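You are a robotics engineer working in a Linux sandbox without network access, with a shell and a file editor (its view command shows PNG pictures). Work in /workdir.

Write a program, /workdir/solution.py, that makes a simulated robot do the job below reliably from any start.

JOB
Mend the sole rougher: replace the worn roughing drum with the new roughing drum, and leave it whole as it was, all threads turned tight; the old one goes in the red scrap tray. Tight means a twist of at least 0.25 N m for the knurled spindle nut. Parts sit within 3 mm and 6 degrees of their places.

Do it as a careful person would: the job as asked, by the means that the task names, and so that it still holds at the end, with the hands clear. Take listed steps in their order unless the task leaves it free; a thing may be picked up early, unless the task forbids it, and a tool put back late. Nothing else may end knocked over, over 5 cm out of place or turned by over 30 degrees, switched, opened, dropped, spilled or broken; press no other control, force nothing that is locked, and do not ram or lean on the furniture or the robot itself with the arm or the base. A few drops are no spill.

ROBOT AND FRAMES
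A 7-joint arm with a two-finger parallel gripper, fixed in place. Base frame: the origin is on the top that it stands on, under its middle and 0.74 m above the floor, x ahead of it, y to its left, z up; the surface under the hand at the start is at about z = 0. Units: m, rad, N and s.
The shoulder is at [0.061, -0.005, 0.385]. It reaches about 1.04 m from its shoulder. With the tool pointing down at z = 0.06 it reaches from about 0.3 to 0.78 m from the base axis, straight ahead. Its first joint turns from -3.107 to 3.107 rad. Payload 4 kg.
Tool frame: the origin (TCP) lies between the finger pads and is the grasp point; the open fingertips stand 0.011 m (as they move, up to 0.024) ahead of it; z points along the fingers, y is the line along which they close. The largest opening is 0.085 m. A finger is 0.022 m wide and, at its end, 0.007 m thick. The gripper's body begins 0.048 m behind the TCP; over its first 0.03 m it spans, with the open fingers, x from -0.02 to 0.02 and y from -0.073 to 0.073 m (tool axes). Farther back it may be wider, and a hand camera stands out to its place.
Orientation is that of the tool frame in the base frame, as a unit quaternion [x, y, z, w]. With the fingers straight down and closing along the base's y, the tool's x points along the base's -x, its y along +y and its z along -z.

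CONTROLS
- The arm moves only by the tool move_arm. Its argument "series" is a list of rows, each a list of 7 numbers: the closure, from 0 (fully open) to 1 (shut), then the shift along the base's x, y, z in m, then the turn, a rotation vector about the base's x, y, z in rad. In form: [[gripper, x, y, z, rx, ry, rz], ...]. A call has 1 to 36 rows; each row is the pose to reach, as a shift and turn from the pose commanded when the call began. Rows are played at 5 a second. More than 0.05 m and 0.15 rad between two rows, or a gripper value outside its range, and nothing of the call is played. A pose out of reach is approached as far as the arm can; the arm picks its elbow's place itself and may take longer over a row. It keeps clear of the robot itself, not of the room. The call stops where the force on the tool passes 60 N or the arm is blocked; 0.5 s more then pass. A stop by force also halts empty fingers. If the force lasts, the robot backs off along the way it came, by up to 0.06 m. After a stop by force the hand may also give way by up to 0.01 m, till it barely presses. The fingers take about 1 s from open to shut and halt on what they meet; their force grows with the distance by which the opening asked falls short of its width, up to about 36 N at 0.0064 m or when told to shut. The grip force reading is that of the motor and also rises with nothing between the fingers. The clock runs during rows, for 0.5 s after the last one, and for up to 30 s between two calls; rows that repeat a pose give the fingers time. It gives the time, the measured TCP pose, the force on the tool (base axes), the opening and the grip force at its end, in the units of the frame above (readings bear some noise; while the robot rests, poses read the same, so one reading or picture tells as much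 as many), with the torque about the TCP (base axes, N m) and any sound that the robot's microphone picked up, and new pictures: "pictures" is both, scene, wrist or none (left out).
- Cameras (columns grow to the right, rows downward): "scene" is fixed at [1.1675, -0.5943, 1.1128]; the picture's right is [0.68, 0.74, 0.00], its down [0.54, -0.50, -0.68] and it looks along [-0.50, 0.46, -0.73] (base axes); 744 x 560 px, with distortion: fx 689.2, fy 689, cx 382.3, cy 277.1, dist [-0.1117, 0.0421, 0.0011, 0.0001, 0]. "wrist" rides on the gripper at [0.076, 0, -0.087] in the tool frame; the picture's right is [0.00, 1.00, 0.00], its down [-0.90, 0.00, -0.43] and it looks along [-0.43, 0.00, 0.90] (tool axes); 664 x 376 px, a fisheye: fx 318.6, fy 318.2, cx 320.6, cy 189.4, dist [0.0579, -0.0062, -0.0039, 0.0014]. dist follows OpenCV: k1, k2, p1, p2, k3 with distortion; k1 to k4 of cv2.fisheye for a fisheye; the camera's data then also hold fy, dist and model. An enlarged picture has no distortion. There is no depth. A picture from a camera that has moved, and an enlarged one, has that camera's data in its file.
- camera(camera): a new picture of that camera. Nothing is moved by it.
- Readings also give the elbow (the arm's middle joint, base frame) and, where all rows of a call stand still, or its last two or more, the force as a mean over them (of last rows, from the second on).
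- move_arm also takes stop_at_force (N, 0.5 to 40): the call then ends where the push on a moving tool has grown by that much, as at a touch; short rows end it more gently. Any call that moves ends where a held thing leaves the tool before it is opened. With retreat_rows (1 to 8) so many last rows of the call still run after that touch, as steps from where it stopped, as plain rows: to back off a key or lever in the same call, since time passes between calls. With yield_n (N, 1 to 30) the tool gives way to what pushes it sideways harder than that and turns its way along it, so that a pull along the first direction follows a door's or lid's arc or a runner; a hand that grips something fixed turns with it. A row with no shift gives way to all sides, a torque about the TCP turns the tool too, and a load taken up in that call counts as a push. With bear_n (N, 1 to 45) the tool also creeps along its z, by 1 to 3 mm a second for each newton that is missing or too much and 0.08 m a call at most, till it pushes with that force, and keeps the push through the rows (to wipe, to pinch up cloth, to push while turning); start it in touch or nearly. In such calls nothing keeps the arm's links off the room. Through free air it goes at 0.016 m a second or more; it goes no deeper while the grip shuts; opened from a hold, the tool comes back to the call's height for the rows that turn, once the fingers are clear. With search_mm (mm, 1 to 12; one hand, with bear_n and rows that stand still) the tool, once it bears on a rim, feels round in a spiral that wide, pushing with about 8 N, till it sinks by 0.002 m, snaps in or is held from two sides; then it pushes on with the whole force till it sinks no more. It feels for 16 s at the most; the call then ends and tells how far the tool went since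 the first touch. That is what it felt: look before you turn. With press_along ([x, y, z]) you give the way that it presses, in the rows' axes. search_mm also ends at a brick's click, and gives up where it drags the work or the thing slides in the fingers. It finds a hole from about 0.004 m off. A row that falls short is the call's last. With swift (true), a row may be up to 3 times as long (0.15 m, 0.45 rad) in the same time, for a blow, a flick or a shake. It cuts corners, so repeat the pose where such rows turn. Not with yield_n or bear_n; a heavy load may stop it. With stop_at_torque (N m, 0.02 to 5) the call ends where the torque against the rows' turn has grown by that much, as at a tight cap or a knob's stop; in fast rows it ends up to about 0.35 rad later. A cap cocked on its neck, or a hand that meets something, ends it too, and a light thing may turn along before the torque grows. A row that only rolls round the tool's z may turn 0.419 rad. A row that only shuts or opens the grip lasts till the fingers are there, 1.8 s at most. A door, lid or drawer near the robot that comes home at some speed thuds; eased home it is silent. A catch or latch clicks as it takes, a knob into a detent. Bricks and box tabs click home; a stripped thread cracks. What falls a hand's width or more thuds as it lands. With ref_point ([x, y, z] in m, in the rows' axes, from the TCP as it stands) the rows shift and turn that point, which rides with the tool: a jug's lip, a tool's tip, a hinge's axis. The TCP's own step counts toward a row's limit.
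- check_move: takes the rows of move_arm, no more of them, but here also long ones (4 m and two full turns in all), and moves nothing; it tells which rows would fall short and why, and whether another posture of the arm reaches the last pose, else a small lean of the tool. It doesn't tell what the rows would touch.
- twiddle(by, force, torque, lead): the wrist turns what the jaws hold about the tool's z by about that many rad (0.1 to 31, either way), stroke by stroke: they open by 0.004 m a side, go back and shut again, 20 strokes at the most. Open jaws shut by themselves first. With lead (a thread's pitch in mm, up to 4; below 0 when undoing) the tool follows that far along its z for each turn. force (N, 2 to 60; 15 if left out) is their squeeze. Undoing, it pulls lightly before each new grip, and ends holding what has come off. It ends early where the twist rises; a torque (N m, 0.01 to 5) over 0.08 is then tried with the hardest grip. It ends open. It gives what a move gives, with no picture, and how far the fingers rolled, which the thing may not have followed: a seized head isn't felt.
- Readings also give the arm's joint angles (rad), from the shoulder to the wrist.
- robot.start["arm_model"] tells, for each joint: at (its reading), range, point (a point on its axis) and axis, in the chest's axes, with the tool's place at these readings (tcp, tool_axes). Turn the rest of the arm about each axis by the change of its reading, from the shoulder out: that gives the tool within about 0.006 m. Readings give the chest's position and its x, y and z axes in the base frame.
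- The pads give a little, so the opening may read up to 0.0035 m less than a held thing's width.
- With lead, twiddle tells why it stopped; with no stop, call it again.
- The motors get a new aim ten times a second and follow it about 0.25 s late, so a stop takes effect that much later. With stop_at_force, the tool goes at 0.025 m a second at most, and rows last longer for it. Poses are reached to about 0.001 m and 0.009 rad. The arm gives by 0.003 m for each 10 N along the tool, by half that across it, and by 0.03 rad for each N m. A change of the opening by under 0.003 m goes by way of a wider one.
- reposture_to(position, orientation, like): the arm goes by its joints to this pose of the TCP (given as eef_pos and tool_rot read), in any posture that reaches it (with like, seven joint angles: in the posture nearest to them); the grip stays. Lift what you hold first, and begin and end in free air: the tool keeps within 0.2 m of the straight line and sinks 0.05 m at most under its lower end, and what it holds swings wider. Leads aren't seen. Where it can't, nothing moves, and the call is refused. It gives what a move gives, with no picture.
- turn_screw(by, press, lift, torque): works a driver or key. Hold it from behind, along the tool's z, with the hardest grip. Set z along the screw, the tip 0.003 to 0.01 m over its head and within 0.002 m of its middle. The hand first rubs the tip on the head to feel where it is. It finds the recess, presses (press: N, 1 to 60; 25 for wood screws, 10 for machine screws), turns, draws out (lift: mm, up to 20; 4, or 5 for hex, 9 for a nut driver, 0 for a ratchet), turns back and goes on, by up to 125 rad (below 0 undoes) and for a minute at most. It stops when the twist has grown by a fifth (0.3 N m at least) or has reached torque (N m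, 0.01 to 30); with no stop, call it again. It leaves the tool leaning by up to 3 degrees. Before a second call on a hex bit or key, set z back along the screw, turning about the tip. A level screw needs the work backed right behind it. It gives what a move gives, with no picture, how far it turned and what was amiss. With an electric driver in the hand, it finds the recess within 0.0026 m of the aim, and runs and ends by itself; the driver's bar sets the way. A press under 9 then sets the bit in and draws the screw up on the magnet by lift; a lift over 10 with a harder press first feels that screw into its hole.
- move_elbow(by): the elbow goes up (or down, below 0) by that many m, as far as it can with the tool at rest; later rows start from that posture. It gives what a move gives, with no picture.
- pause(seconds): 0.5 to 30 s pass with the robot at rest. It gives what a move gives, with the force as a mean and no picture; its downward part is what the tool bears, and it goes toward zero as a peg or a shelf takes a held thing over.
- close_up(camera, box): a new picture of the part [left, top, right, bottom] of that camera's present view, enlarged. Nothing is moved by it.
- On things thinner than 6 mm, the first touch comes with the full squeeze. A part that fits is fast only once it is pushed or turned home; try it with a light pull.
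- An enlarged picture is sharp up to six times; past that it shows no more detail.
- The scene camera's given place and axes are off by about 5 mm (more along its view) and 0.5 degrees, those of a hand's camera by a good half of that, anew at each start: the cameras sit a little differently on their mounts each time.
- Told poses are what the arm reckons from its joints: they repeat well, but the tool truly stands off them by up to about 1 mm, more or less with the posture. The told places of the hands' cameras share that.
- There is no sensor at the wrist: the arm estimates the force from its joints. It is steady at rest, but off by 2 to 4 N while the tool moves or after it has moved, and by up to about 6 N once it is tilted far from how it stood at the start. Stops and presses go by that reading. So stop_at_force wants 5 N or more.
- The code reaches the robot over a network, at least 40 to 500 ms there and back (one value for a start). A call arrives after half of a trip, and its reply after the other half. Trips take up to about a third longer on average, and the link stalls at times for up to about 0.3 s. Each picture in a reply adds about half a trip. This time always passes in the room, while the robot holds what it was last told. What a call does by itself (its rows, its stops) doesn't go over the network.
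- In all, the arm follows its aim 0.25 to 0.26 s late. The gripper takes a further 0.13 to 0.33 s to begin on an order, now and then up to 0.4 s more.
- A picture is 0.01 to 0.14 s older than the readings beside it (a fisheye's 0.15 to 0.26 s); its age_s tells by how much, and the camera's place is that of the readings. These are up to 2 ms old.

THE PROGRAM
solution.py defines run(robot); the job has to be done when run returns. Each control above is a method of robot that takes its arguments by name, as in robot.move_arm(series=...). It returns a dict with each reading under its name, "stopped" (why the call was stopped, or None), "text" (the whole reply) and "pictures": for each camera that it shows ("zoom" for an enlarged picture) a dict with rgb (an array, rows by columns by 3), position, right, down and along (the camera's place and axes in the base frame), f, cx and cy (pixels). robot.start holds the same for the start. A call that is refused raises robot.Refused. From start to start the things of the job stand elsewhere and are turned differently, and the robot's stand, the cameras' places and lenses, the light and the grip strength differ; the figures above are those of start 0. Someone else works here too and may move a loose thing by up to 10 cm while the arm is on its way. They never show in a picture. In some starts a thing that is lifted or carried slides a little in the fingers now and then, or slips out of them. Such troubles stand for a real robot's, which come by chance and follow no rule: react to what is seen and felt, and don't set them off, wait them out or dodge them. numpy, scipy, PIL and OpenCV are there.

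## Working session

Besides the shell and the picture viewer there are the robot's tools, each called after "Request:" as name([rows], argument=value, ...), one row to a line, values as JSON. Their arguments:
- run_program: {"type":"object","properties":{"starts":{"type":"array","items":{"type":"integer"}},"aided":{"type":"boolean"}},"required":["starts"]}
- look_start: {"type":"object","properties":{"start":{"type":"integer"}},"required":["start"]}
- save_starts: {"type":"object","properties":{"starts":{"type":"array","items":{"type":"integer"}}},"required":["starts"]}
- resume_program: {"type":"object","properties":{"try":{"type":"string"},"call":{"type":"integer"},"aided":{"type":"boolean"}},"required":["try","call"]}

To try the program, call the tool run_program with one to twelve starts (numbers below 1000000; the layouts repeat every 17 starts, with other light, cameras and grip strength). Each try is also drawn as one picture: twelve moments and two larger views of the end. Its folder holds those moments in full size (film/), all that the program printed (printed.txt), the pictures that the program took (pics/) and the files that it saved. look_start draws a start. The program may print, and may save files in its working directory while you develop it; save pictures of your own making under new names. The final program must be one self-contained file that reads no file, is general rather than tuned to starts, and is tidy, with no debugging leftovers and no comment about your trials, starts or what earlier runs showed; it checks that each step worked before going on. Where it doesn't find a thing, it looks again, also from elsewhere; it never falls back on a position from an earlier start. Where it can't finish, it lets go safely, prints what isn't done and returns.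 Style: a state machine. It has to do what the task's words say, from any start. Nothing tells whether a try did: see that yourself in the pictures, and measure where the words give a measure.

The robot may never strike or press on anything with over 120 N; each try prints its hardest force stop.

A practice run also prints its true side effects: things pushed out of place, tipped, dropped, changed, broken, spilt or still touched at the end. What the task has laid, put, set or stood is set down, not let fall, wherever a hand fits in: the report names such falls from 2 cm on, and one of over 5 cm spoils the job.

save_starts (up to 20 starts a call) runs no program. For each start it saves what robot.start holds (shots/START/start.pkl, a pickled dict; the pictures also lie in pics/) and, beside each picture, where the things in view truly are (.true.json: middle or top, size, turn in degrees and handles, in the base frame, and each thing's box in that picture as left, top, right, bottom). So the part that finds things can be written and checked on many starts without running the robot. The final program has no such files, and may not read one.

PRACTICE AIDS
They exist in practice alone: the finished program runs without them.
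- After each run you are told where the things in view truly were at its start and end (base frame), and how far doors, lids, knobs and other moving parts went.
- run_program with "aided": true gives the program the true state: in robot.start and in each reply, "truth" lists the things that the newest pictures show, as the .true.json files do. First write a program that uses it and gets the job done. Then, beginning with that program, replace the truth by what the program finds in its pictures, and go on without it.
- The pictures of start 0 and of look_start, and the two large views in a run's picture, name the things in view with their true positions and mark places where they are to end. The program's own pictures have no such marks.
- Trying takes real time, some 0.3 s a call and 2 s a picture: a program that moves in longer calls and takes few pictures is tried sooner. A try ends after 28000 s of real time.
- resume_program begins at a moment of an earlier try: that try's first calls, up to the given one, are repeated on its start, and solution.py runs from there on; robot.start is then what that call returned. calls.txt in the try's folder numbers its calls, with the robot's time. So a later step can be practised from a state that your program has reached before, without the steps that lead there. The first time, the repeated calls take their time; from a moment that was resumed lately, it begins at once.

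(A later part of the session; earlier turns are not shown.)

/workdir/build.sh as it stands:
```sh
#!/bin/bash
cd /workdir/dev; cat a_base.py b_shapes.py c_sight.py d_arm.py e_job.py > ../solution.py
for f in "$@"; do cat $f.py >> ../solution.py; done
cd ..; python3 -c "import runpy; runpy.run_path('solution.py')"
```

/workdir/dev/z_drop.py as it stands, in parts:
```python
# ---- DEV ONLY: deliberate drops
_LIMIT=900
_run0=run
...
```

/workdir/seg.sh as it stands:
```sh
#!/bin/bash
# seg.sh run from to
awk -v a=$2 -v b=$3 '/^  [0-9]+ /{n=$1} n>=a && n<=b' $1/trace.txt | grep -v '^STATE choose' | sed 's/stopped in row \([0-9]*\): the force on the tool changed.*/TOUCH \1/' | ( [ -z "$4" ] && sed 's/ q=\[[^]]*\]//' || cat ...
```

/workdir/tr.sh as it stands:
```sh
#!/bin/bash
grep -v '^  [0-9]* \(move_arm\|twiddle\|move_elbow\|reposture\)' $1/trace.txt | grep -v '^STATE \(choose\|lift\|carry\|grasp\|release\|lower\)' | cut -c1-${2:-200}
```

```bash
cd /workdir; ./seg.sh runs/038_start411 0 75 | cut -c1-200
```

```text
STATE survey guard laid aside
  SURVEY tray [329.6   2.5   0.3] leaflet [ 468.7 -279.     0.4] drum [431.4 142.3  -1.3] gains [113.6 115.9 126.7] [102.1 104.4 110.1]
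STATE hunt brass brush laid aside
  1 move_arm[3] t=338.7 p=[0.4529, 0.0983, 0.1355] F=[-0.3, 0.3, -2.2] w=0.0519 g=0.2 
  2 move_arm[4] t=340.2 p=[0.453, 0.0984, 0.2062] F=[0.0, 0.4, -1.5] w=0.0519 g=0.0 
  3 move_arm[11] t=343.2 p=[0.4529, 0.0981, 0.3794] F=[-1.5, -0.4, -0.6] w=0.0847 g=0.1 
  4 move_arm[2 wrist] t=344.2 p=[0.4532, 0.0981, 0.3797] F=[-0.9, 1.2, 0.2] w=0.0847 g=0.0 
  5 move_arm[11] t=347.3 p=[0.4533, 0.0981, 0.3793] F=[0.0, 0.0, -0.1] w=0.0847 g=0.0 
  6 move_arm[10] t=350.0 p=[0.4529, 0.0982, 0.3796] F=[-0.7, 1.2, -2.0] w=0.0847 g=0.1 
  7 move_arm[2 both] t=351.0 p=[0.453, 0.0983, 0.3795] F=[-1.0, 1.2, -1.9] w=0.0847 g=0.0 
  FALLEN hunt brass brush 0.59 err=[ 0.5  1.1 -6.4] lean=155.6/145
  8 move_arm[8] t=356.1 p=[0.4689, 0.1171, 0.141] F=[-1.4, 0.6, 0.7] w=0.0847 g=0.1 
  9 move_arm[2 wrist] t=357.1 p=[0.4685, 0.117, 0.141] F=[-1.8, 0.4, 0.1] w=0.0847 g=0.0 
  10 move_arm[12] t=360.3 p=[0.4684, 0.1171, 0.1402] F=[-0.7, 1.6, -0.7] w=0.0847 g=0.0 
  11 move_arm[2 wrist] t=361.4 p=[0.4684, 0.117, 0.1404] F=[-1.4, 1.4, 0.4] w=0.0847 g=0.0 
  12 move_arm[12] t=364.6 p=[0.4683, 0.1169, 0.1405] F=[0.1, 0.0, 0.4] w=0.0847 g=0.0 
  13 move_elbow[0] t=366.7 p=[0.4686, 0.1169, 0.1407] F=[0.3, -1.0, -0.6] w=0.0847 g=0.0 ['out of reach, approached as far as the arm can: row 1']
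  14 move_arm[2 wrist] t=367.8 p=[0.4686, 0.1171, 0.1406] F=[-1.2, -0.2, 0.6] w=0.0847 g=0.1 
  FALLEN hunt brass brush 0.66 err=[ 1.   0.5 -0.8] lean=145.7/145
STATE approach brass brush laid aside
  15 move_arm[10] t=375.0 p=[0.4055, 0.1306, 0.1078] F=[-2.1, -1.2, -2.3] w=0.0847 g=0.1 
  16 move_arm[10] t=377.7 p=[0.3928, 0.1382, 0.0987] F=[0.6, 0.8, -1.7] w=0.0847 g=0.0 
  17 move_arm[10] t=380.4 p=[0.4104, 0.188, 0.1059] F=[-2.0, 1.1, -1.0] w=0.0847 g=0.1 
  18 move_arm[1] t=381.2 p=[0.4103, 0.1879, 0.1059] F=[-2.3, 2.2, -2.3] w=0.0847 g=0.1 
  19 move_arm[2 wrist] t=382.3 p=[0.4103, 0.1879, 0.1059] F=[-2.8, 0.9, -2.5] w=0.0847 g=0.1 
  SIGHT approach brass brush 0.67 err=[-0.1  1.9 -0. ] lean=145.6/145
  20 move_arm[3] t=383.7 p=[0.4484, 0.1426, 0.0542] F=[-1.9, 1.6, -1.0] w=0.0847 g=0.0 
  21 move_arm[2 wrist] t=384.8 p=[0.4482, 0.1431, 0.0547] F=[-1.9, 1.9, -0.8] w=0.0847 g=0.0 
  SIGHT approach brass brush 0.63 err=[-0.9  2.1 -0.3] lean=145.9/145
STATE grasp brass brush laid aside
  grip cost 9.61 [0.87, 1.19, 0.0, 1.94, 1.39, 0.87, 0.18]
  22 move_arm[1] t=386.0 p=[0.4518, 0.1381, 0.0467] F=[-2.6, 2.3, -2.3] w=0.0847 g=0.1 
  23 move_arm[7] t=388.1 p=[0.4667, 0.1202, 0.0277] F=[-2.5, 2.3, -1.4] w=0.0847 g=0.0 
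  24 move_arm[3] t=389.9 p=[0.4667, 0.1201, 0.0279] F=[-2.8, 2.5, -0.6] w=0.0695 g=24.2 
STATE lift brass brush laid aside
  25 move_arm[4] t=391.4 p=[0.4666, 0.1194, 0.0826] F=[-1.3, 2.5, -3.3] w=0.0695 g=24.3 
STATE carry brass brush laid aside
  26 move_arm[11] t=394.4 p=[0.5144, 0.1464, 0.0978] F=[-0.6, 2.6, -4.3] w=0.0695 g=23.5 
  27 move_arm[10] t=397.0 p=[0.5254, 0.1654, 0.088] F=[-4.1, 2.8, -1.6] w=0.0695 g=24.3 
  28 move_elbow[0] t=398.6 p=[0.5254, 0.1653, 0.0882] F=[-2.2, 2.0, -3.8] w=0.0695 g=24.9 ['out of reach, approached as far as the arm can: row 1']
  29 move_arm[10] t=401.3 p=[0.5108, 0.1879, 0.0808] F=[-1.4, 1.5, -2.6] w=0.0695 g=23.3 
  30 move_elbow[0] t=402.8 p=[0.5111, 0.1877, 0.0809] F=[-2.2, 2.3, -1.6] w=0.0695 g=24.3 ['out of reach, approached as far as the arm can: row 1']
  31 move_arm[2 wrist] t=403.9 p=[0.5109, 0.1878, 0.0808] F=[-1.7, 2.2, -1.3] w=0.0695 g=24.4 
  HELD carry brass brush 0.73 shift=[-1.  -0.7  0.5] err=[0.9 0.4 1.2] lean=29.9/30
STATE lower brass brush laid aside
  32 move_arm[2] t=405.2 p=[0.5101, 0.1885, 0.0418] F=[-1.7, 2.1, -3.7] w=0.0695 g=24.3 
  33 move_arm[5] t=406.8 p=[0.5105, 0.1885, 0.0183] F=[-2.4, 2.2, 0.8] w=0.0689 g=22.0 
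SETBACK State.LOWER Setback('it has not come to rest in its place')
STATE lift brass brush laid aside
  34 move_arm[4] t=408.3 p=[0.5103, 0.1875, 0.0725] F=[-0.6, 2.7, -3.5] w=0.0689 g=21.2 
STATE carry brass brush laid aside
  35 move_arm[1] t=409.2 p=[0.5105, 0.1882, 0.0811] F=[-2.5, 3.3, -4.1] w=0.0689 g=21.6 
  36 move_arm[2 wrist] t=410.3 p=[0.5105, 0.1882, 0.0816] F=[-2.3, 2.7, -3.5] w=0.0689 g=21.6 
  HELD carry brass brush 0.36 shift=[-4.  -0.7  0.6] err=[ 1.6  1.3 -2.2] lean=22.9/12
STATE lower brass brush laid aside
  37 move_arm[2] t=411.6 p=[0.5101, 0.1872, 0.0403] F=[-1.2, 1.3, -3.6] w=0.0689 g=21.9 
  38 move_arm[5] t=413.3 p=[0.5098, 0.1864, 0.0178] F=[-3.9, 1.0, -1.8] w=0.0689 g=22.4 
SETBACK State.LOWER Setback('it has not come to rest in its place')
STATE lift brass brush laid aside
  39 move_arm[4] t=414.8 p=[0.5096, 0.1866, 0.0721] F=[-1.6, 2.4, -3.5] w=0.0689 g=21.6 
STATE carry brass brush laid aside
  40 move_arm[1] t=415.7 p=[0.51, 0.187, 0.0807] F=[-3.0, 0.9, -2.5] w=0.0689 g=21.5 
  41 move_arm[2 wrist] t=416.8 p=[0.5102, 0.1869, 0.0811] F=[-1.7, 0.9, -2.4] w=0.0689 g=21.4 
  HELD carry brass brush 0.50 shift=[2.8 0.3 0.9] err=[1.1 0.5 0. ] lean=15.2/12
STATE lower brass brush laid aside
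  42 move_arm[2] t=418.1 p=[0.5099, 0.1881, 0.0366] F=[-2.6, 2.2, -2.2] w=0.0689 g=21.5 
  43 move_arm[5] t=420.0 p=[0.5098, 0.1892, 0.0173] F=[-2.2, 3.2, 0.4] w=0.0689 g=21.4 ["TOUCH 5
STATE release brass brush laid aside
  44 move_arm[3] t=421.7 p=[0.5095, 0.1888, 0.0171] F=[-1.1, 1.8, -0.6] w=0.0845 g=0.0 
  45 move_arm[5] t=423.4 p=[0.4932, 0.2495, 0.0472] F=[-1.6, 1.8, -2.8] w=0.0845 g=0.3 
STATE hunt brass brush laid aside
  46 move_arm[3] t=424.7 p=[0.4934, 0.2493, 0.0473] F=[-2.3, 1.0, -2.1] w=0.0845 g=0.0 
  47 move_arm[4] t=426.2 p=[0.4932, 0.2492, 0.1176] F=[-3.1, 1.2, -2.8] w=0.0845 g=0.0 
  48 move_arm[13] t=429.5 p=[0.5119, 0.1856, 0.3802] F=[-0.5, 1.1, 1.2] w=0.0845 g=0.2 
  49 move_arm[2 wrist] t=430.6 p=[0.512, 0.1852, 0.3806] F=[0.2, 0.7, -0.3] w=0.0845 g=0.1 
  50 move_arm[11] t=433.6 p=[0.512, 0.1854, 0.3801] F=[-1.3, 2.2, -1.8] w=0.0845 g=0.0 
  51 move_arm[10] t=436.2 p=[0.5117, 0.1855, 0.3803] F=[0.4, -0.8, -0.4] w=0.0845 g=0.0 
  52 move_elbow[0] t=438.0 p=[0.5118, 0.1853, 0.3802] F=[-1.7, 0.8, -0.4] w=0.0845 g=0.1 ['out of reach, approached as far as the arm can: row 1']
  53 move_arm[2 both] t=439.1 p=[0.5118, 0.1854, 0.3802] F=[-0.6, 0.8, 0.1] w=0.0845 g=0.0 
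  FALLEN hunt brass brush 0.79 err=[1.1 1.1 0.3] lean=1.8/0
  54 move_arm[8] t=443.8 p=[0.4867, 0.2045, 0.1354] F=[-0.5, 1.3, -0.5] w=0.0845 g=0.1 
  55 move_arm[2 wrist] t=444.9 p=[0.4867, 0.2047, 0.1358] F=[-0.3, -0.4, -0.7] w=0.0845 g=0.0 
  56 move_arm[12] t=448.1 p=[0.512, 0.1813, 0.1402] F=[0.5, -0.5, 0.1] w=0.0845 g=0.0 
  57 move_arm[2 wrist] t=449.2 p=[0.5124, 0.1805, 0.1403] F=[0.4, 0.4, 0.0] w=0.0845 g=0.0 
  58 move_arm[12] t=452.4 p=[0.512, 0.1803, 0.1405] F=[0.6, 0.9, -0.2] w=0.0845 g=0.1 
  59 move_arm[2 wrist] t=453.5 p=[0.5122, 0.1802, 0.1403] F=[1.1, 0.7, 0.0] w=0.0845 g=0.1 
  FALLEN hunt brass brush 0.83 err=[ 0.8  0.9 -1. ] lean=0.8/0
STATE approach spacer laid aside
  60 move_arm[9] t=457.4 p=[0.5316, 0.0056, 0.1796] F=[-0.1, -0.4, 0.8] w=0.0464 g=0.2 
STATE grasp spacer laid aside
  grip cost 0.78 [0.01, 0.8, 0.0, 1.77, 0.0, 0.57, -0.01]
  61 move_arm[2] t=458.5 p=[0.5312, 0.0044, 0.1337] F=[-0.7, 1.7, 0.3] w=0.0464 g=0.1 
  62 move_arm[6] t=460.4 p=[0.5314, 0.005, 0.1045] F=[-0.2, -1.5, 0.5] w=0.0464 g=0.0 
  63 move_arm[3] t=462.9 p=[0.531, 0.005, 0.1042] F=[-1.0, -0.2, 2.0] w=0.0284 g=24.3 
STATE lift spacer laid aside
  64 move_arm[6] t=464.7 p=[0.531, 0.0055, 0.1868] F=[-0.5, 0.2, -1.5] w=0.0284 g=24.5 
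STATE carry spacer laid aside
  65 move_arm[7] t=466.9 p=[0.4901, -0.0686, 0.1375] F=[-1.8, 1.3, -0.1] w=0.0284 g=24.8 
  66 move_arm[7] t=468.9 p=[0.4306, -0.1243, 0.0813] F=[-0.8, -0.2, -0.7] w=0.0284 g=24.4 
  67 move_arm[2 wrist] t=470.1 p=[0.4311, -0.1242, 0.0814] F=[0.2, 0.7, -0.3] w=0.0284 g=24.9 
  HELD carry spacer 0.81 shift=[ 0.3 -0.4  1.2] err=[ 1.4  0.1 -1. ] lean=0.4/0
STATE lower spacer laid aside
  68 move_arm[2] t=471.3 p=[0.4308, -0.1248, 0.0426] F=[0.6, 0.5, -1.1] w=0.0284 g=24.0 
  69 move_arm[5] t=473.1 p=[0.4301, -0.1248, 0.0261] F=[-0.2, 1.2, 1.8] w=0.0284 g=24.4 ["TOUCH 5
STATE release spacer laid aside
  70 move_arm[3] t=474.8 p=[0.4301, -0.1248, 0.026] F=[-0.7, 1.1, 1.3] w=0.0429 g=0.0 
  71 move_arm[5] t=476.5 p=[0.4307, -0.1248, 0.0963] F=[-1.5, 0.6, -1.2] w=0.0429 g=0.2 
  72 move_arm[2 wrist] t=477.5 p=[0.4306, -0.1247, 0.0959] F=[-0.6, 1.4, -0.9] w=0.0429 g=0.1 
  SIGHT release spacer 0.83 err=[ 1.7  0.5 -0.4] lean=0.0/0
STATE approach worn drum put in the scrap tray
  73 move_arm[8] t=480.1 p=[0.581, -0.0435, 0.1595] F=[-1.0, 0.7, 0.1] w=0.0689 g=0.1 
STATE grasp worn drum put in the scrap tray
  grip cost 2.81 [-0.21, 1.18, 0.0, 1.16, -0.33, 1.34, -0.42]
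  74 move_arm[3] t=481.4 p=[0.5497, -0.0127, 0.0956] F=[0.4, -0.6, 0.8] w=0.0689 g=0.0 
  75 move_arm[7] t=483.4 p=[0.5367, -0.0005, 0.0706] F=[2.3, -1.3, 1.8] w=0.0689 g=0.1 
```

```bash
cd /workdir; sed -i 's/^_LIMIT=900/_LIMIT=1100/' dev/z_drop.py; ./build.sh z_log z_drop; cat dev/z_three.py; rm -rf runs/00* runs/01* 2>/dev/null; ls runs | head -3
```

```text
STEPS=STEPS[:3]
020_start6
021_start2
021_start3
```

Request:
run_program(starts=[421,300,432,433,434,435,436,437], aided=true)

```text
start 421: the program ran to its end; ended at 1100 s after 393 calls; force stops 0; side effects: none; picture: runs/039_start421/film.png
truly, at the start (base frame, m): new roughing drum middle [0.592, -0.395, 0.018], turned -122.0 degrees; brass brush middle [0.42, -0.205, 0.104], turned 0.0 degrees; clamp flange middle [0.42, -0.205, 0.122], turned 0.0 degrees; spindle guard middle [0.42, -0.192, 0.107], turned 0.0 degrees; knurled spindle nut middle [0.42, -0.205, 0.137], turned 0.0 degrees; worn roughing drum middle [0.42, -0.205, 0.06], turned 0.0 degrees; red scrap tray top [0.701, -0.207, 0.004], turned 171.0 degrees; leaflet middle [0.454, 0.036, 0.133], turned -13.0 degrees
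truly, at the end (base frame, m): new roughing drum middle [0.42, -0.205, 0.06], turned -83.0 degrees; brass brush middle [0.419, -0.205, 0.104], turned 111.0 degrees; clamp flange middle [0.42, -0.205, 0.122], turned -100.0 degrees; spindle guard middle [0.42, -0.192, 0.107], turned 0.0 degrees; knurled spindle nut middle [0.42, -0.205, 0.137], turned 177.0 degrees; worn roughing drum middle [0.7, -0.205, 0.022], turned -94.0 degrees; red scrap tray top [0.702, -0.207, 0.004], turned 171.0 degrees; leaflet middle [0.454, 0.036, 0.133], turned -13.0 degrees; red scrap tray middle [0.702, -0.207, 0.02], turned 171.0 degrees
DROP carry clamp flange [0.435, -0.23, 0.191] call 58 carry (clamp flange): let fall
DROP carry brass brush [0.387, -0.306, 0.148] call 79 carry (brass brush): let fall
DROP carry worn drum [0.469, -0.228, 0.169] call 137 carry (worn drum): let fall
DROP carry new drum [0.559, -0.364, 0.103] call 207 carry (new drum): let fall
DROP lift spacer [0.555, -0.257, 0.067] call 259 lift (spacer): let fall
DROP carry spindle nut [0.409, -0.315, 0.12] call 337 carry (spindle nut): let fall
The sole rougher is mended.
cpu 41

start 300: the program ran to its end; ended at 1123 s after 376 calls; force stops 0; side effects: none; picture: runs/039_start300/film.png
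truly, at the start (base frame, m): new roughing drum middle [0.814, -0.196, 0.018], turned 143.0 degrees; brass brush middle [0.42, -0.155, 0.104], turned 0.0 degrees; clamp flange middle [0.42, -0.155, 0.122], turned 0.0 degrees; spindle guard middle [0.42, -0.142, 0.107], turned 0.0 degrees; knurled spindle nut middle [0.42, -0.155, 0.137], turned 0.0 degrees; worn roughing drum middle [0.42, -0.155, 0.06], turned 0.0 degrees; red scrap tray top [0.597, -0.209, 0.004], turned 179.0 degrees; leaflet middle [0.453, 0.07, 0.133], turned -18.0 degrees
truly, at the end (base frame, m): new roughing drum middle [0.42, -0.156, 0.06], turned 108.0 degrees; brass brush middle [0.419, -0.155, 0.104], turned -6.0 degrees; clamp flange middle [0.42, -0.155, 0.122], turned -83.0 degrees; spindle guard middle [0.42, -0.142, 0.107], turned 0.0 degrees; knurled spindle nut middle [0.42, -0.155, 0.137], turned 177.0 degrees; worn roughing drum middle [0.598, -0.21, 0.022], turned -60.0 degrees; red scrap tray top [0.599, -0.209, 0.004], turned 179.0 degrees; leaflet middle [0.453, 0.07, 0.133], turned -18.0 degrees; red scrap tray middle [0.599, -0.209, 0.02], turned 179.0 degrees
DROP carry clamp flange [0.438, -0.178, 0.184] call 59 carry (clamp flange): let fall
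DROP carry brass brush [0.523, -0.163, 0.178] call 80 carry (brass brush): let fall
DROP carry spacer [0.477, -0.212, 0.162] call 117 carry (spacer): let fall
DROP carry new drum [0.728, -0.22, 0.085] call 177 carry (new drum): let fall
DROP lower clamp flange [0.42, -0.155, 0.178] call 282 lower (clamp flange): let fall
DROP carry spindle nut [0.426, -0.288, 0.102] call 318 carry (spindle nut): let fall
The sole rougher is mended.
cpu 46

start 432: the program ran to its end; ended at 1287 s after 444 calls; force stops 0; side effects: none; picture: runs/039_start432/film.png
truly, at the start (base frame, m): new roughing drum middle [0.384, 0.068, 0.018], turned 172.0 degrees; brass brush middle [0.42, -0.055, 0.104], turned 0.0 degrees; clamp flange middle [0.42, -0.055, 0.122], turned 0.0 degrees; spindle guard middle [0.42, -0.042, 0.107], turned 0.0 degrees; worn roughing drum middle [0.42, -0.055, 0.06], turned 0.0 degrees; red scrap tray top [0.653, -0.039, 0.004], turned 168.0 degrees; leaflet middle [0.444, 0.276, 0.133], turned 1.0 degrees; red scrap tray middle [0.653, -0.039, 0.02], turned 168.0 degrees
truly, at the end (base frame, m): new roughing drum middle [0.42, -0.055, 0.06], turned 113.0 degrees; brass brush middle [0.419, -0.055, 0.104], turned -74.0 degrees; clamp flange middle [0.42, -0.055, 0.122], turned 80.0 degrees; spindle guard middle [0.42, -0.042, 0.107], turned 0.0 degrees; worn roughing drum middle [0.651, -0.038, 0.022], turned 75.0 degrees; red scrap tray top [0.653, -0.039, 0.004], turned 168.0 degrees; red scrap tray middle [0.653, -0.039, 0.02], turned 168.0 degrees; leaflet middle [0.438, 0.279, 0.133], turned 0.0 degrees
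DROP lower clamp flange [0.468, 0.085, 0.039] call 60 lower (clamp flange): let fall
DROP lift spacer [0.419, -0.055, 0.173] call 92 lift (spacer): let fall
DROP lower worn drum [0.654, -0.03, 0.048] call 132 lower (worn drum): let fall
DROP lift new drum [0.389, 0.073, 0.056] call 177 lift (new drum): let fall
DROP lift spacer [0.549, 0.085, 0.054] call 219 lift (spacer): let fall
DROP carry brass brush [0.382, -0.155, 0.143] call 261 carry (brass brush): let fall
call 289 carry (brass brush): it found no way there; nothing moved
call 290 lift (brass brush): a pose is out of reach
call 291 lift (brass brush): a pose is out of reach
call 292 lift (brass brush): a pose is out of reach
DROP carry clamp flange [0.457, 0.018, 0.163] call 344 carry (clamp flange): let fall
DROP carry spindle nut [0.432, -0.184, 0.111] call 387 carry (spindle nut): let fall
The sole rougher is mended.
cpu 56

start 433: the program ran to its end; ended at 1183 s after 392 calls; force stops 0; side effects: none; picture: runs/039_start433/film.png
truly, at the start (base frame, m): new roughing drum middle [0.493, -0.186, 0.018], turned 62.0 degrees; brass brush middle [0.37, -0.055, 0.104], turned 0.0 degrees; clamp flange middle [0.37, -0.055, 0.122], turned 0.0 degrees; spindle guard middle [0.37, -0.042, 0.107], turned 0.0 degrees; knurled spindle nut middle [0.37, -0.055, 0.137], turned 0.0 degrees; worn roughing drum middle [0.37, -0.055, 0.06], turned 0.0 degrees; red scrap tray top [0.687, -0.109, 0.004], turned -142.0 degrees
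truly, at the end (base frame, m): new roughing drum middle [0.37, -0.055, 0.06], turned 90.0 degrees; brass brush middle [0.37, -0.055, 0.104], turned -16.0 degrees; clamp flange middle [0.37, -0.055, 0.122], turned 20.0 degrees; spindle guard middle [0.37, -0.042, 0.107], turned 0.0 degrees; knurled spindle nut middle [0.37, -0.055, 0.137], turned 143.0 degrees; worn roughing drum middle [0.686, -0.11, 0.022], turned -114.0 degrees; red scrap tray top [0.688, -0.109, 0.004], turned -142.0 degrees; leaflet middle [0.34, 0.198, 0.133], turned 10.0 degrees
DROP carry clamp flange [0.441, -0.087, 0.173] call 54 carry (clamp flange): let fall
DROP lift brass brush [0.371, -0.054, 0.17] call 89 lift (brass brush): let fall
DROP carry spacer [0.399, -0.062, 0.186] call 122 carry (spacer): let fall
call 153 release (spacer): it is not seen where it was put
DROP lift worn drum [0.378, -0.056, 0.159] call 173 lift (worn drum): let fall
DROP lower new drum [0.378, -0.056, 0.185] call 218 lower (new drum): let fall
DROP carry brass brush [0.283, -0.215, 0.1] call 273 carry (brass brush): let fall
DROP carry clamp flange [0.534, -0.148, 0.124] call 316 carry (clamp flange): let fall
The sole rougher is mended.
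cpu 55

start 434: the program ran to its end; ended at 1938 s after 644 calls; force stops 0; side effects: none; picture: runs/039_start434/film.png
truly, at the start (base frame, m): new roughing drum middle [0.393, -0.175, 0.018], turned -88.0 degrees; brass brush middle [0.37, -0.055, 0.104], turned 0.0 degrees; clamp flange middle [0.37, -0.055, 0.122], turned 0.0 degrees; spindle guard middle [0.37, -0.042, 0.107], turned 0.0 degrees; knurled spindle nut middle [0.37, -0.055, 0.137], turned 0.0 degrees; worn roughing drum middle [0.37, -0.055, 0.06], turned 0.0 degrees; red scrap tray top [0.582, -0.178, 0.004], turned 177.0 degrees; leaflet middle [0.461, 0.164, 0.133], turned 6.0 degrees; red scrap tray middle [0.582, -0.178, 0.02], turned 177.0 degrees
truly, at the end (base frame, m): new roughing drum middle [0.37, -0.055, 0.06], turned -54.0 degrees; brass brush middle [0.37, -0.055, 0.104], turned -4.0 degrees; clamp flange middle [0.37, -0.055, 0.122], turned -16.0 degrees; spindle guard middle [0.37, -0.042, 0.107], turned 0.0 degrees; knurled spindle nut middle [0.37, -0.055, 0.137], turned -127.0 degrees; worn roughing drum middle [0.705, -0.278, 0.022], turned -72.0 degrees; red scrap tray top [0.708, -0.277, 0.004], turned 160.0 degrees; leaflet middle [0.461, 0.164, 0.133], turned 6.0 degrees
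DROP carry spindle nut [0.384, -0.056, 0.185] call 44 carry (spindle nut): let fall
DROP lift clamp flange [0.369, -0.055, 0.185] call 217 lift (clamp flange): let fall
DROP carry spacer [0.432, -0.038, 0.161] call 263 carry (spacer): let fall
DROP carry worn drum [0.459, -0.084, 0.174] call 303 carry (worn drum): let fall
call 373 approach (worn drum): it does not keep still
call 440 lift (worn drum): it has left the fingers
DROP carry spacer [0.456, -0.029, 0.142] call 513 carry (spacer): let fall
DROP lower clamp flange [0.369, -0.055, 0.179] call 575 lower (clamp flange): let fall
The sole rougher is mended.
cpu 204

start 435: the program ran to its end; ended at 1159 s after 403 calls; force stops 0; side effects: none; picture: runs/039_start435/film.png
truly, at the start (base frame, m): new roughing drum middle [0.62, -0.01, 0.018], turned 159.0 degrees; brass brush middle [0.32, 0.145, 0.104], turned 0.0 degrees; clamp flange middle [0.32, 0.145, 0.122], turned 0.0 degrees; spindle guard middle [0.32, 0.158, 0.107], turned 0.0 degrees; knurled spindle nut middle [0.32, 0.145, 0.137], turned 0.0 degrees; worn roughing drum middle [0.32, 0.145, 0.06], turned 0.0 degrees; red scrap tray top [0.6, 0.207, 0.004], turned 19.0 degrees; red scrap tray middle [0.6, 0.207, 0.02], turned 19.0 degrees
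truly, at the end (base frame, m): new roughing drum middle [0.32, 0.145, 0.06], turned -149.0 degrees; brass brush middle [0.32, 0.144, 0.104], turned -7.0 degrees; clamp flange middle [0.319, 0.145, 0.122], turned -8.0 degrees; spindle guard middle [0.32, 0.158, 0.107], turned 0.0 degrees; knurled spindle nut middle [0.32, 0.145, 0.137], turned 144.0 degrees; worn roughing drum middle [0.599, 0.208, 0.022], turned 74.0 degrees; red scrap tray top [0.6, 0.207, 0.004], turned 19.0 degrees; leaflet middle [0.183, 0.385, 0.133], turned -18.0 degrees; red scrap tray middle [0.6, 0.207, 0.02], turned 19.0 degrees
DROP lift brass brush [0.32, 0.144, 0.183] call 69 lift (brass brush): let fall
DROP carry spacer [0.37, 0.168, 0.174] call 103 carry (spacer): let fall
call 124 grasp (spacer): the fingers have met something
DROP carry new drum [0.61, -0.001, 0.125] call 186 carry (new drum): let fall
DROP lift brass brush [0.51, 0.293, 0.092] call 269 lift (brass brush): let fall
DROP carry spindle nut [0.424, 0.154, 0.134] call 329 carry (spindle nut): let fall
The sole rougher is mended.
cpu 39

start 436: the program ran to its end; ended at 1204 s after 449 calls; force stops 0; side effects: none; picture: runs/039_start436/film.png
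truly, at the start (base frame, m): new roughing drum middle [0.814, -0.196, 0.018], turned 143.0 degrees; brass brush middle [0.42, -0.155, 0.104], turned 0.0 degrees; clamp flange middle [0.42, -0.155, 0.122], turned 0.0 degrees; spindle guard middle [0.42, -0.142, 0.107], turned 0.0 degrees; knurled spindle nut middle [0.42, -0.155, 0.137], turned 0.0 degrees; worn roughing drum middle [0.42, -0.155, 0.06], turned 0.0 degrees; red scrap tray top [0.597, -0.209, 0.004], turned 179.0 degrees; leaflet middle [0.453, 0.07, 0.133], turned -18.0 degrees
truly, at the end (base frame, m): new roughing drum middle [0.42, -0.155, 0.06], turned -84.0 degrees; brass brush middle [0.419, -0.155, 0.104], turned -175.0 degrees; clamp flange middle [0.42, -0.155, 0.122], turned -33.0 degrees; spindle guard middle [0.42, -0.142, 0.107], turned 0.0 degrees; knurled spindle nut middle [0.42, -0.155, 0.137], turned 148.0 degrees; worn roughing drum middle [0.698, -0.172, 0.022], turned -10.0 degrees; red scrap tray top [0.686, -0.202, 0.004], turned -175.0 degrees; leaflet middle [0.453, 0.07, 0.133], turned -18.0 degrees; red scrap tray middle [0.686, -0.202, 0.02], turned -175.0 degrees
DROP carry clamp flange [0.448, -0.19, 0.177] call 58 carry (clamp flange): let fall
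DROP carry brass brush [0.496, -0.163, 0.184] call 96 carry (brass brush): let fall
call 122 grasp (brass brush): the fingers have met something
DROP carry spacer [0.504, -0.152, 0.167] call 185 carry (spacer): let fall
DROP carry worn drum [0.479, -0.167, 0.187] call 223 carry (worn drum): let fall
call 246 grasp (worn drum): the fingers have not closed on it
call 317 lift (spacer): it has left the fingers
DROP carry spindle nut [0.423, -0.3, 0.091] call 393 carry (spindle nut): let fall
The sole rougher is mended.
cpu 57

start 437: the program ran to its end; ended at 1235 s after 426 calls; force stops 0; side effects: none; picture: runs/039_start437/film.png
truly, at the start (base frame, m): new roughing drum middle [0.538, -0.026, 0.018], turned 121.0 degrees; brass brush middle [0.32, 0.145, 0.104], turned 0.0 degrees; clamp flange middle [0.32, 0.145, 0.122], turned 0.0 degrees; spindle guard middle [0.32, 0.158, 0.107], turned 0.0 degrees; knurled spindle nut middle [0.32, 0.145, 0.137], turned 0.0 degrees; worn roughing drum middle [0.32, 0.145, 0.06], turned 0.0 degrees; red scrap tray top [0.541, 0.121, 0.004], turned -9.0 degrees; red scrap tray middle [0.541, 0.121, 0.02], turned -9.0 degrees
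truly, at the end (base frame, m): new roughing drum middle [0.433, 0.05, 0.029], turned -55.0 degrees; spindle spacer middle [0.57, 0.265, 0.007], turned 0.0 degrees; brass brush middle [0.672, 0.233, 0.012], turned 7.0 degrees; clamp flange middle [0.499, 0.237, 0.006], turned -15.0 degrees; spindle guard middle [0.417, -0.019, 0.073], turned 1.0 degrees; knurled spindle nut middle [0.701, 0.086, 0.009], turned 39.0 degrees; worn roughing drum middle [0.557, 0.116, 0.022], turned 46.0 degrees; red scrap tray top [0.56, 0.115, 0.004], turned -10.0 degrees; red scrap tray middle [0.56, 0.115, 0.02], turned -10.0 degrees; leaflet middle [0.239, 0.359, 0.133], turned -6.0 degrees
DROP carry spindle nut [0.364, 0.169, 0.176] call 43 carry (spindle nut): let fall
DROP carry clamp flange [0.429, 0.206, 0.159] call 85 carry (clamp flange): let fall
DROP carry brass brush [0.343, 0.157, 0.194] call 107 carry (brass brush): let fall
call 128 grasp (brass brush): the fingers have met something
call 150 grasp (brass brush): the fingers have met something
DROP carry new drum [0.473, 0.078, 0.183] call 245 carry (new drum): let fall
The new drum is nowhere to be seen.
Not done: the new drum is not fitted to the machine.
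Not done: the spacer is not fitted to the machine.
Not done: the brass brush is not fitted to the machine.
Not done: the clamp flange is not fitted to the machine.
Not done: the spindle nut is not fitted to the machine.
Not done: the guard is not fitted to the machine.
cpu 131
```

```bash
cd /workdir; ./tr.sh runs/039_start437 | tail -42; echo; ./seg.sh runs/039_start432 270 312 q | cut -c1-230
```

```text
STATE approach worn drum put in the scrap tray
  grip cost 2.82 [0.52, 1.0, 0.0, 1.71, 0.01, 1.04, 0.01]
  HELD carry worn drum 0.61 shift=[-0.4 -0.3  1.4] err=[ 0.1  2.7 -1.1] lean=0.5/0
  HELD carry worn drum 0.59 shift=[-0.2  0.5  0.3] err=[ 0.1  1.6 -1.3] lean=0.2/0
  HELD carry worn drum 0.57 shift=[-0.6  0.2  0.8] err=[ 1.   1.1 -0.7] lean=0.4/0
  SIGHT release worn drum 0.71 err=[ 1.3  3.4 -0.1] lean=0.0/0
STATE approach new drum fitted to the machine
  SIGHT approach new drum 0.70 err=[3.3 0.1 0.2] lean=0.0/0
  SIGHT approach new drum 0.71 err=[ 2.   1.2 -0.8] lean=0.0/0
  grip cost 2.06 [-0.23, 1.3, 0.0, 1.02, -0.28, 1.38, -0.36]
SETBACK State.CARRY Dropped('let fall')
STATE hunt new drum fitted to the machine
  FALLEN hunt new drum 0.50 err=[76.7 48.2 -4.9] lean=88.0/34
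  FALLEN hunt new drum 0.27 err=[82.7 30.2  6. ] lean=61.2/34
  FALLEN hunt new drum 0.26 err=[81.5 31.5 -5.8] lean=84.2/34
  FALLEN hunt new drum 0.32 err=[109.8 116.   -4.5] lean=91.9/34
  FALLEN hunt new drum 0.54 err=[77.3 46.4 -2.4] lean=90.1/34
  FALLEN hunt new drum 0.34 err=[177.5  92.8  -4.6] lean=88.8/34
  FALLEN hunt new drum 0.34 err=[181.6  93.3  11.6] lean=88.9/34
  FALLEN hunt new drum 0.32 err=[ 90.2 108.2  -8.2] lean=89.6/34
  FALLEN hunt new drum 0.48 err=[85.2 31.2 21.1] lean=60.1/34
  FALLEN hunt new drum 0.33 err=[85.3 36.5 19. ] lean=56.4/34
  FALLEN hunt new drum 0.35 err=[170.7  24.   12.7] lean=85.6/34
  FALLEN hunt new drum 0.32 err=[177.   81.9  -5.3] lean=91.9/34
  FALLEN hunt new drum 0.72 err=[180.7  88.5   2.4] lean=59.9/34
  FALLEN hunt new drum 0.30 err=[94.8 29.6 -3.9] lean=89.3/34
  FALLEN hunt new drum 0.32 err=[86.8 38.  19.5] lean=54.3/34
  FALLEN hunt new drum 0.34 err=[169.8  41.4  -2.7] lean=89.7/34
  FALLEN hunt new drum 0.66 err=[96.6 28.  10.7] lean=62.1/34
  FALLEN hunt new drum 0.37 err=[ 2.2  1.7 -2.2] lean=34.0/34
  FALLEN hunt new drum 0.26 err=[108.1  26.2  -7.6] lean=90.1/34
  FALLEN hunt new drum 0.34 err=[176.2  78.3  -3.9] lean=90.4/34
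  FALLEN hunt new drum 0.57 err=[-12.8  20.7  17.2] lean=22.0/34
  FALLEN hunt new drum 0.38 err=[ 2.2  1.6 -2. ] lean=34.3/34
  FALLEN hunt new drum 0.28 err=[114.4 114.5  -8.4] lean=92.0/34
  FALLEN hunt new drum 0.30 err=[160.5 107.   -3.7] lean=89.9/34
  FALLEN hunt new drum 0.59 err=[-26.6  29.7  34.6] lean=52.5/34
  FALLEN hunt new drum 0.33 err=[-7.  11.3  0.3] lean=21.3/34
  FALLEN hunt new drum 0.09 err=[-13.2  31.4  25.4] lean=20.7/34
STATE give_up new drum fitted to the machine
STATE finish new drum fitted to the machine
END False

  270 move_arm[2 wrist] t=735.0 p=[0.4258, -0.174, 0.1407] F=[1.0, -2.4, 0.4] w=0.0853 g=0.0 q=[-0.41, 0.63, 0.05, 2.0, -0.07, 0.51, 1.37] 
  271 move_arm[12] t=738.3 p=[0.4255, -0.1736, 0.1404] F=[0.0, 0.2, -1.0] w=0.0853 g=0.0 q=[-0.15, 0.66, 0.42, 2.0, -0.48, 0.58, 0.46] 
  272 move_arm[2 wrist] t=739.4 p=[0.4257, -0.174, 0.1406] F=[-0.1, 0.2, -0.1] w=0.0853 g=0.0 q=[-0.16, 0.66, 0.42, 2.0, -0.48, 0.58, 0.46] 
  273 move_arm[12] t=742.7 p=[0.4257, -0.1747, 0.141] F=[-1.7, -1.5, 0.3] w=0.0853 g=0.0 q=[0.07, 0.74, 0.77, 2.01, -0.81, 0.71, -0.53] 
  274 move_elbow[0] t=744.5 p=[0.4259, -0.1747, 0.1411] F=[-0.8, -1.6, -0.5] w=0.0853 g=0.0 q=[-0.18, 0.65, 0.38, 2.0, -0.44, 0.56, -0.87] ['out of reach, approached as far as the arm can: row 1']
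  275 move_arm[2 wrist] t=745.7 p=[0.4257, -0.1746, 0.1409] F=[-0.9, -2.4, 0.5] w=0.0853 g=0.0 q=[-0.18, 0.65, 0.38, 2.0, -0.44, 0.56, -0.87] 
  FALLEN hunt brass brush 0.70 err=[-0.2 -0.7 -0.7] lean=172.2/174
STATE approach brass brush fitted to the machine
  276 move_arm[9] t=749.7 p=[0.4013, -0.2608, 0.1064] F=[-2.6, -1.8, -1.1] w=0.0853 g=0.1 q=[-0.98, 1.09, 0.1, 1.44, -0.64, 1.32, -0.38] 
  277 move_arm[1] t=750.7 p=[0.4009, -0.2605, 0.1067] F=[-1.8, -1.2, -0.9] w=0.0853 g=0.1 q=[-0.98, 1.09, 0.1, 1.44, -0.64, 1.32, -0.38] 
  278 move_arm[2 wrist] t=751.9 p=[0.4008, -0.2605, 0.1067] F=[-1.9, -1.4, -0.7] w=0.0853 g=0.1 q=[-0.98, 1.09, 0.1, 1.44, -0.64, 1.32, -0.38] 
  SIGHT approach brass brush 0.68 err=[-1.4 -3.   0.7] lean=173.7/174
  279 move_arm[3] t=753.4 p=[0.4151, -0.2082, 0.0518] F=[-1.4, -1.5, 0.3] w=0.0853 g=0.0 q=[-0.95, 1.18, 0.05, 1.54, -0.72, 1.17, -0.3] 
  280 move_arm[2 wrist] t=754.5 p=[0.4151, -0.2083, 0.0518] F=[-3.1, -1.9, -0.5] w=0.0853 g=0.0 q=[-0.95, 1.18, 0.05, 1.54, -0.72, 1.16, -0.3] 
  SIGHT approach brass brush 0.64 err=[-1.4 -4.4  0.4] lean=173.9/174
STATE grasp brass brush fitted to the machine
  grip cost 14.99 [-0.93, 1.22, 0.0, 1.57, -0.74, 1.07, -0.3]
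  281 move_arm[1] t=755.8 p=[0.4168, -0.2029, 0.0443] F=[-2.0, -0.8, -0.9] w=0.0853 g=0.0 q=[-0.94, 1.19, 0.04, 1.55, -0.72, 1.14, -0.3] 
  282 move_arm[6] t=757.7 p=[0.4237, -0.1815, 0.0244] F=[-2.5, -0.5, -0.4] w=0.0853 g=0.1 q=[-0.92, 1.22, 0.02, 1.58, -0.76, 1.08, -0.28] 
  283 move_arm[3] t=760.2 p=[0.4237, -0.1814, 0.0244] F=[-2.1, -1.5, -0.8] w=0.0716 g=33.9 q=[-0.92, 1.22, 0.02, 1.58, -0.76, 1.08, -0.28] 
STATE lift brass brush fitted to the machine
  284 move_arm[4] t=761.7 p=[0.4236, -0.1811, 0.08] F=[-2.2, -0.2, -3.9] w=0.0716 g=34.4 q=[-0.91, 1.1, 0.03, 1.63, -0.74, 1.13, -0.33] 
STATE carry brass brush fitted to the machine
  285 move_arm[14] t=765.5 p=[0.3959, -0.1051, 0.1787] F=[-0.1, -0.9, -1.2] w=0.0716 g=33.7 q=[-0.31, 0.58, 0.28, 2.0, -0.51, 0.84, -1.01] 
  286 move_arm[14] t=769.0 p=[0.2993, -0.1435, 0.0923] F=[1.4, -1.4, -1.0] w=0.0716 g=34.4 q=[0.27, 0.83, 0.61, 2.34, -0.38, 0.24, -1.3] 
  287 move_arm[13] t=773.1 p=[0.3081, -0.2237, 0.085] F=[0.7, -5.1, -2.8] w=0.0716 g=33.7 q=[0.93, 1.65, 0.68, 2.47, -0.76, -0.35, -1.48] ['the forearm leant on something, up to 81 N', 'hardest press of base, trunk or arm so far: 
  UNWIND
  288 move_arm[17] t=778.7 p=[0.3094, -0.2234, 0.1426] F=[-0.4, -4.2, -1.9] w=0.0716 g=34.3 q=[-0.33, 1.51, -0.72, 2.53, -1.49, -2.05, -0.63] ['out of reach, approached as far as the arm can: row 4 (row 4: joint 4, 6 at its end (1
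  289 move_arm[10] t=779.6 p=[0.3127, -0.2249, 0.1518] F=[-0.5, -4.3, -3.1] w=0.0716 g=33.9 q=[-0.35, 1.48, -0.75, 2.53, -1.5, -2.05, -0.6] ['out of reach, approached as far as the arm can: row 1 (row 1: joint 4, 6 at its end (1 i
SETBACK State.CARRY Refused('it found no way there; nothing moved')
STATE lift brass brush fitted to the machine
  290 move_arm[3] t=780.8 p=[0.314, -0.225, 0.1585] F=[-0.2, -4.2, -4.2] w=0.0716 g=33.8 q=[-0.35, 1.46, -0.76, 2.53, -1.52, -2.04, -0.59] ['out of reach, approached as far as the arm can: row 1 (row 1: joint 4, 6 at its end (1 is
SETBACK State.LIFT Hindered('a pose is out of reach')
STATE lift brass brush fitted to the machine
  291 move_arm[3] t=782.0 p=[0.3166, -0.2243, 0.1701] F=[-0.2, -4.4, -4.3] w=0.0716 g=33.7 q=[-0.36, 1.42, -0.8, 2.53, -1.55, -2.05, -0.55] ['out of reach, approached as far as the arm can: row 2 (row 2: joint 4, 6 at its end (1 i
SETBACK State.LIFT Hindered('a pose is out of reach')
STATE lift brass brush fitted to the machine
  292 move_arm[2] t=783.1 p=[0.3187, -0.2237, 0.1826] F=[-0.6, -4.2, -3.4] w=0.0716 g=33.7 q=[-0.37, 1.38, -0.84, 2.53, -1.58, -2.05, -0.52] ['out of reach, approached as far as the arm can: row 2 (row 2: joint 4, 6 at its end (1 
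SETBACK State.LIFT Hindered('a pose is out of reach')
STATE lift brass brush fitted to the machine
  293 move_arm[1] t=784.2 p=[0.3201, -0.2229, 0.1959] F=[-0.4, -4.9, -2.4] w=0.0716 g=34.1 q=[-0.37, 1.34, -0.87, 2.53, -1.62, -2.05, -0.49] ['hardest press of base, trunk or arm so far: 53 N', 'stops so far: 1']
STATE carry brass brush fitted to the machine
  294 move_arm[8] t=786.5 p=[0.3192, -0.2245, 0.0897] F=[-0.3, -4.4, -2.5] w=0.0716 g=33.5 q=[0.02, 1.58, -0.26, 2.42, -1.37, -1.71, -0.77] ['hardest press of base, trunk or arm so far: 53 N', 'stops so far: 1']
  295 move_arm[2 wrist] t=787.7 p=[0.3189, -0.2246, 0.09] F=[-1.2, -4.2, -3.8] w=0.0716 g=34.2 q=[0.02, 1.58, -0.27, 2.42, -1.37, -1.71, -0.77] ['hardest press of base, trunk or arm so far: 53 N', 'stops so far: 1']
  HELD carry brass brush 0.67 shift=[0.3 0.5 0.6] err=[-0.5  2.1  3.5] lean=54.2/54
STATE lower brass brush fitted to the machine
  296 move_arm[2] t=789.2 p=[0.319, -0.2237, 0.0489] F=[0.7, -4.6, -3.1] w=0.0716 g=34.1 q=[0.02, 1.67, -0.24, 2.33, -1.34, -1.7, -0.77] ['hardest press of base, trunk or arm so far: 53 N', 'stops so far: 1']
  297 move_arm[5] t=790.9 p=[0.3188, -0.2244, 0.0367] F=[-0.3, -4.0, -3.6] w=0.0716 g=34.2 q=[0.03, 1.7, -0.23, 2.29, -1.34, -1.69, -0.76] ['hardest press of base, trunk or arm so far: 53 N', 'stops so far: 1', "TOUCH 5
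  298 move_arm[3] t=792.3 p=[0.3198, -0.2235, 0.0345] F=[0.3, -4.0, -2.5] w=0.0716 g=33.7 q=[0.04, 1.7, -0.22, 2.28, -1.34, -1.68, -0.76] ['hardest press of base, trunk or arm so far: 53 N', 'stops so far: 1', "TOUCH 3
STATE release brass brush fitted to the machine
  299 move_arm[3] t=794.0 p=[0.3199, -0.2235, 0.0345] F=[-0.6, -4.7, -1.9] w=0.085 g=0.2 q=[0.04, 1.7, -0.22, 2.28, -1.34, -1.68, -0.76] ['hardest press of base, trunk or arm so far: 53 N', 'stops so far: 1']
  300 move_arm[5] t=795.8 p=[0.302, -0.1593, 0.0568] F=[0.0, -4.9, -2.4] w=0.085 g=0.1 q=[0.18, 1.69, -0.41, 2.31, -1.56, -1.72, -0.81] ['hardest press of base, trunk or arm so far: 53 N', 'stops so far: 1']
STATE hunt brass brush fitted to the machine
  301 move_arm[3] t=797.1 p=[0.3019, -0.1597, 0.0566] F=[-0.6, -4.3, -2.5] w=0.085 g=0.1 q=[0.18, 1.69, -0.41, 2.3, -1.56, -1.72, -0.81] ['hardest press of base, trunk or arm so far: 53 N', 'stops so far: 1']
  302 move_arm[4] t=798.7 p=[0.302, -0.1591, 0.1271] F=[0.2, -5.0, -2.4] w=0.085 g=0.2 q=[0.18, 1.52, -0.49, 2.46, -1.66, -1.73, -0.82] ['hardest press of base, trunk or arm so far: 53 N', 'stops so far: 1']
  303 move_arm[10] t=801.4 p=[0.248, -0.1979, 0.2162] F=[-0.7, -4.2, 1.3] w=0.085 g=0.0 q=[-0.61, 0.91, -0.79, 2.1, -2.18, -1.58, 0.27] ['hardest press of base, trunk or arm so far: 53 N', 'stops so far: 1']
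  304 move_elbow[0] t=803.6 p=[0.248, -0.1978, 0.2161] F=[-0.5, -3.6, 1.5] w=0.085 g=0.0 q=[-0.18, 0.73, -0.14, 2.12, -2.38, -1.21, 0.59] ['out of reach, approached as far as the arm can: row 1', 'hardest press of base, trunk or a
  305 move_arm[9] t=806.5 p=[0.3197, -0.2255, 0.3801] F=[0.1, -1.0, -0.6] w=0.085 g=0.0 q=[-1.16, 0.15, -0.51, 1.8, -3.06, -1.21, 1.85] ['hardest press of base, trunk or arm so far: 53 N', 'stops so far: 1']
  306 move_arm[2 wrist] t=807.6 p=[0.3197, -0.2256, 0.38] F=[-0.5, -1.4, 0.0] w=0.085 g=0.0 q=[-1.16, 0.15, -0.51, 1.8, -3.06, -1.21, 1.85] ['hardest press of base, trunk or arm so far: 53 N', 'stops so far: 1']
  UNWIND
  307 move_arm[3] t=809.1 p=[0.3635, -0.2914, 0.3799] F=[-0.9, -0.3, 0.2] w=0.085 g=0.2 q=[-1.12, 0.34, -0.48, 1.58, -2.98, -1.27, 1.83] ['hardest press of base, trunk or arm so far: 53 N', 'stops so far: 1']
  308 reposture_to[0] t=821.2 p=[0.3631, -0.291, 0.3802] F=[-0.1, -0.4, -1.1] w=0.085 g=0.1 q=[-0.73, 0.29, 0.05, 1.6, -0.02, 1.25, 0.02] ['hardest press of base, trunk or arm so far: 53 N', 'stops so far: 1']
  309 move_arm[11] t=824.2 p=[0.3193, -0.2253, 0.3797] F=[1.1, -1.0, 0.2] w=0.085 g=0.0 q=[-0.83, 0.12, -0.13, 1.82, 0.02, 1.2, 1.18] ['hardest press of base, trunk or arm so far: 53 N', 'stops so far: 1']
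  310 move_arm[2 both] t=825.4 p=[0.3195, -0.2254, 0.3796] F=[0.4, -0.4, 0.7] w=0.085 g=0.1 q=[-0.83, 0.12, -0.12, 1.82, 0.02, 1.2, 1.18] ['hardest press of base, trunk or arm so far: 53 N', 'stops so far: 1']
  FALLEN hunt brass brush 0.78 err=[ 0.1 -0.9 -0.8] lean=1.0/0
  311 move_arm[8] t=829.4 p=[0.3193, -0.233, 0.1393] F=[0.0, -0.6, 0.8] w=0.085 g=0.1 q=[-0.82, 0.58, -0.11, 2.16, 0.15, 0.41, 1.16] ['hardest press of base, trunk or arm so far: 53 N', 'stops so far: 1']
  312 move_arm[2 wrist] t=830.5 p=[0.3192, -0.2332, 0.1398] F=[-0.9, -1.0, -0.1] w=0.085 g=0.1 q=[-0.82, 0.58, -0.11, 2.17, 0.15, 0.41, 1.16] ['hardest press of base, trunk or arm so far: 53 N', 'stops so far: 1']
```

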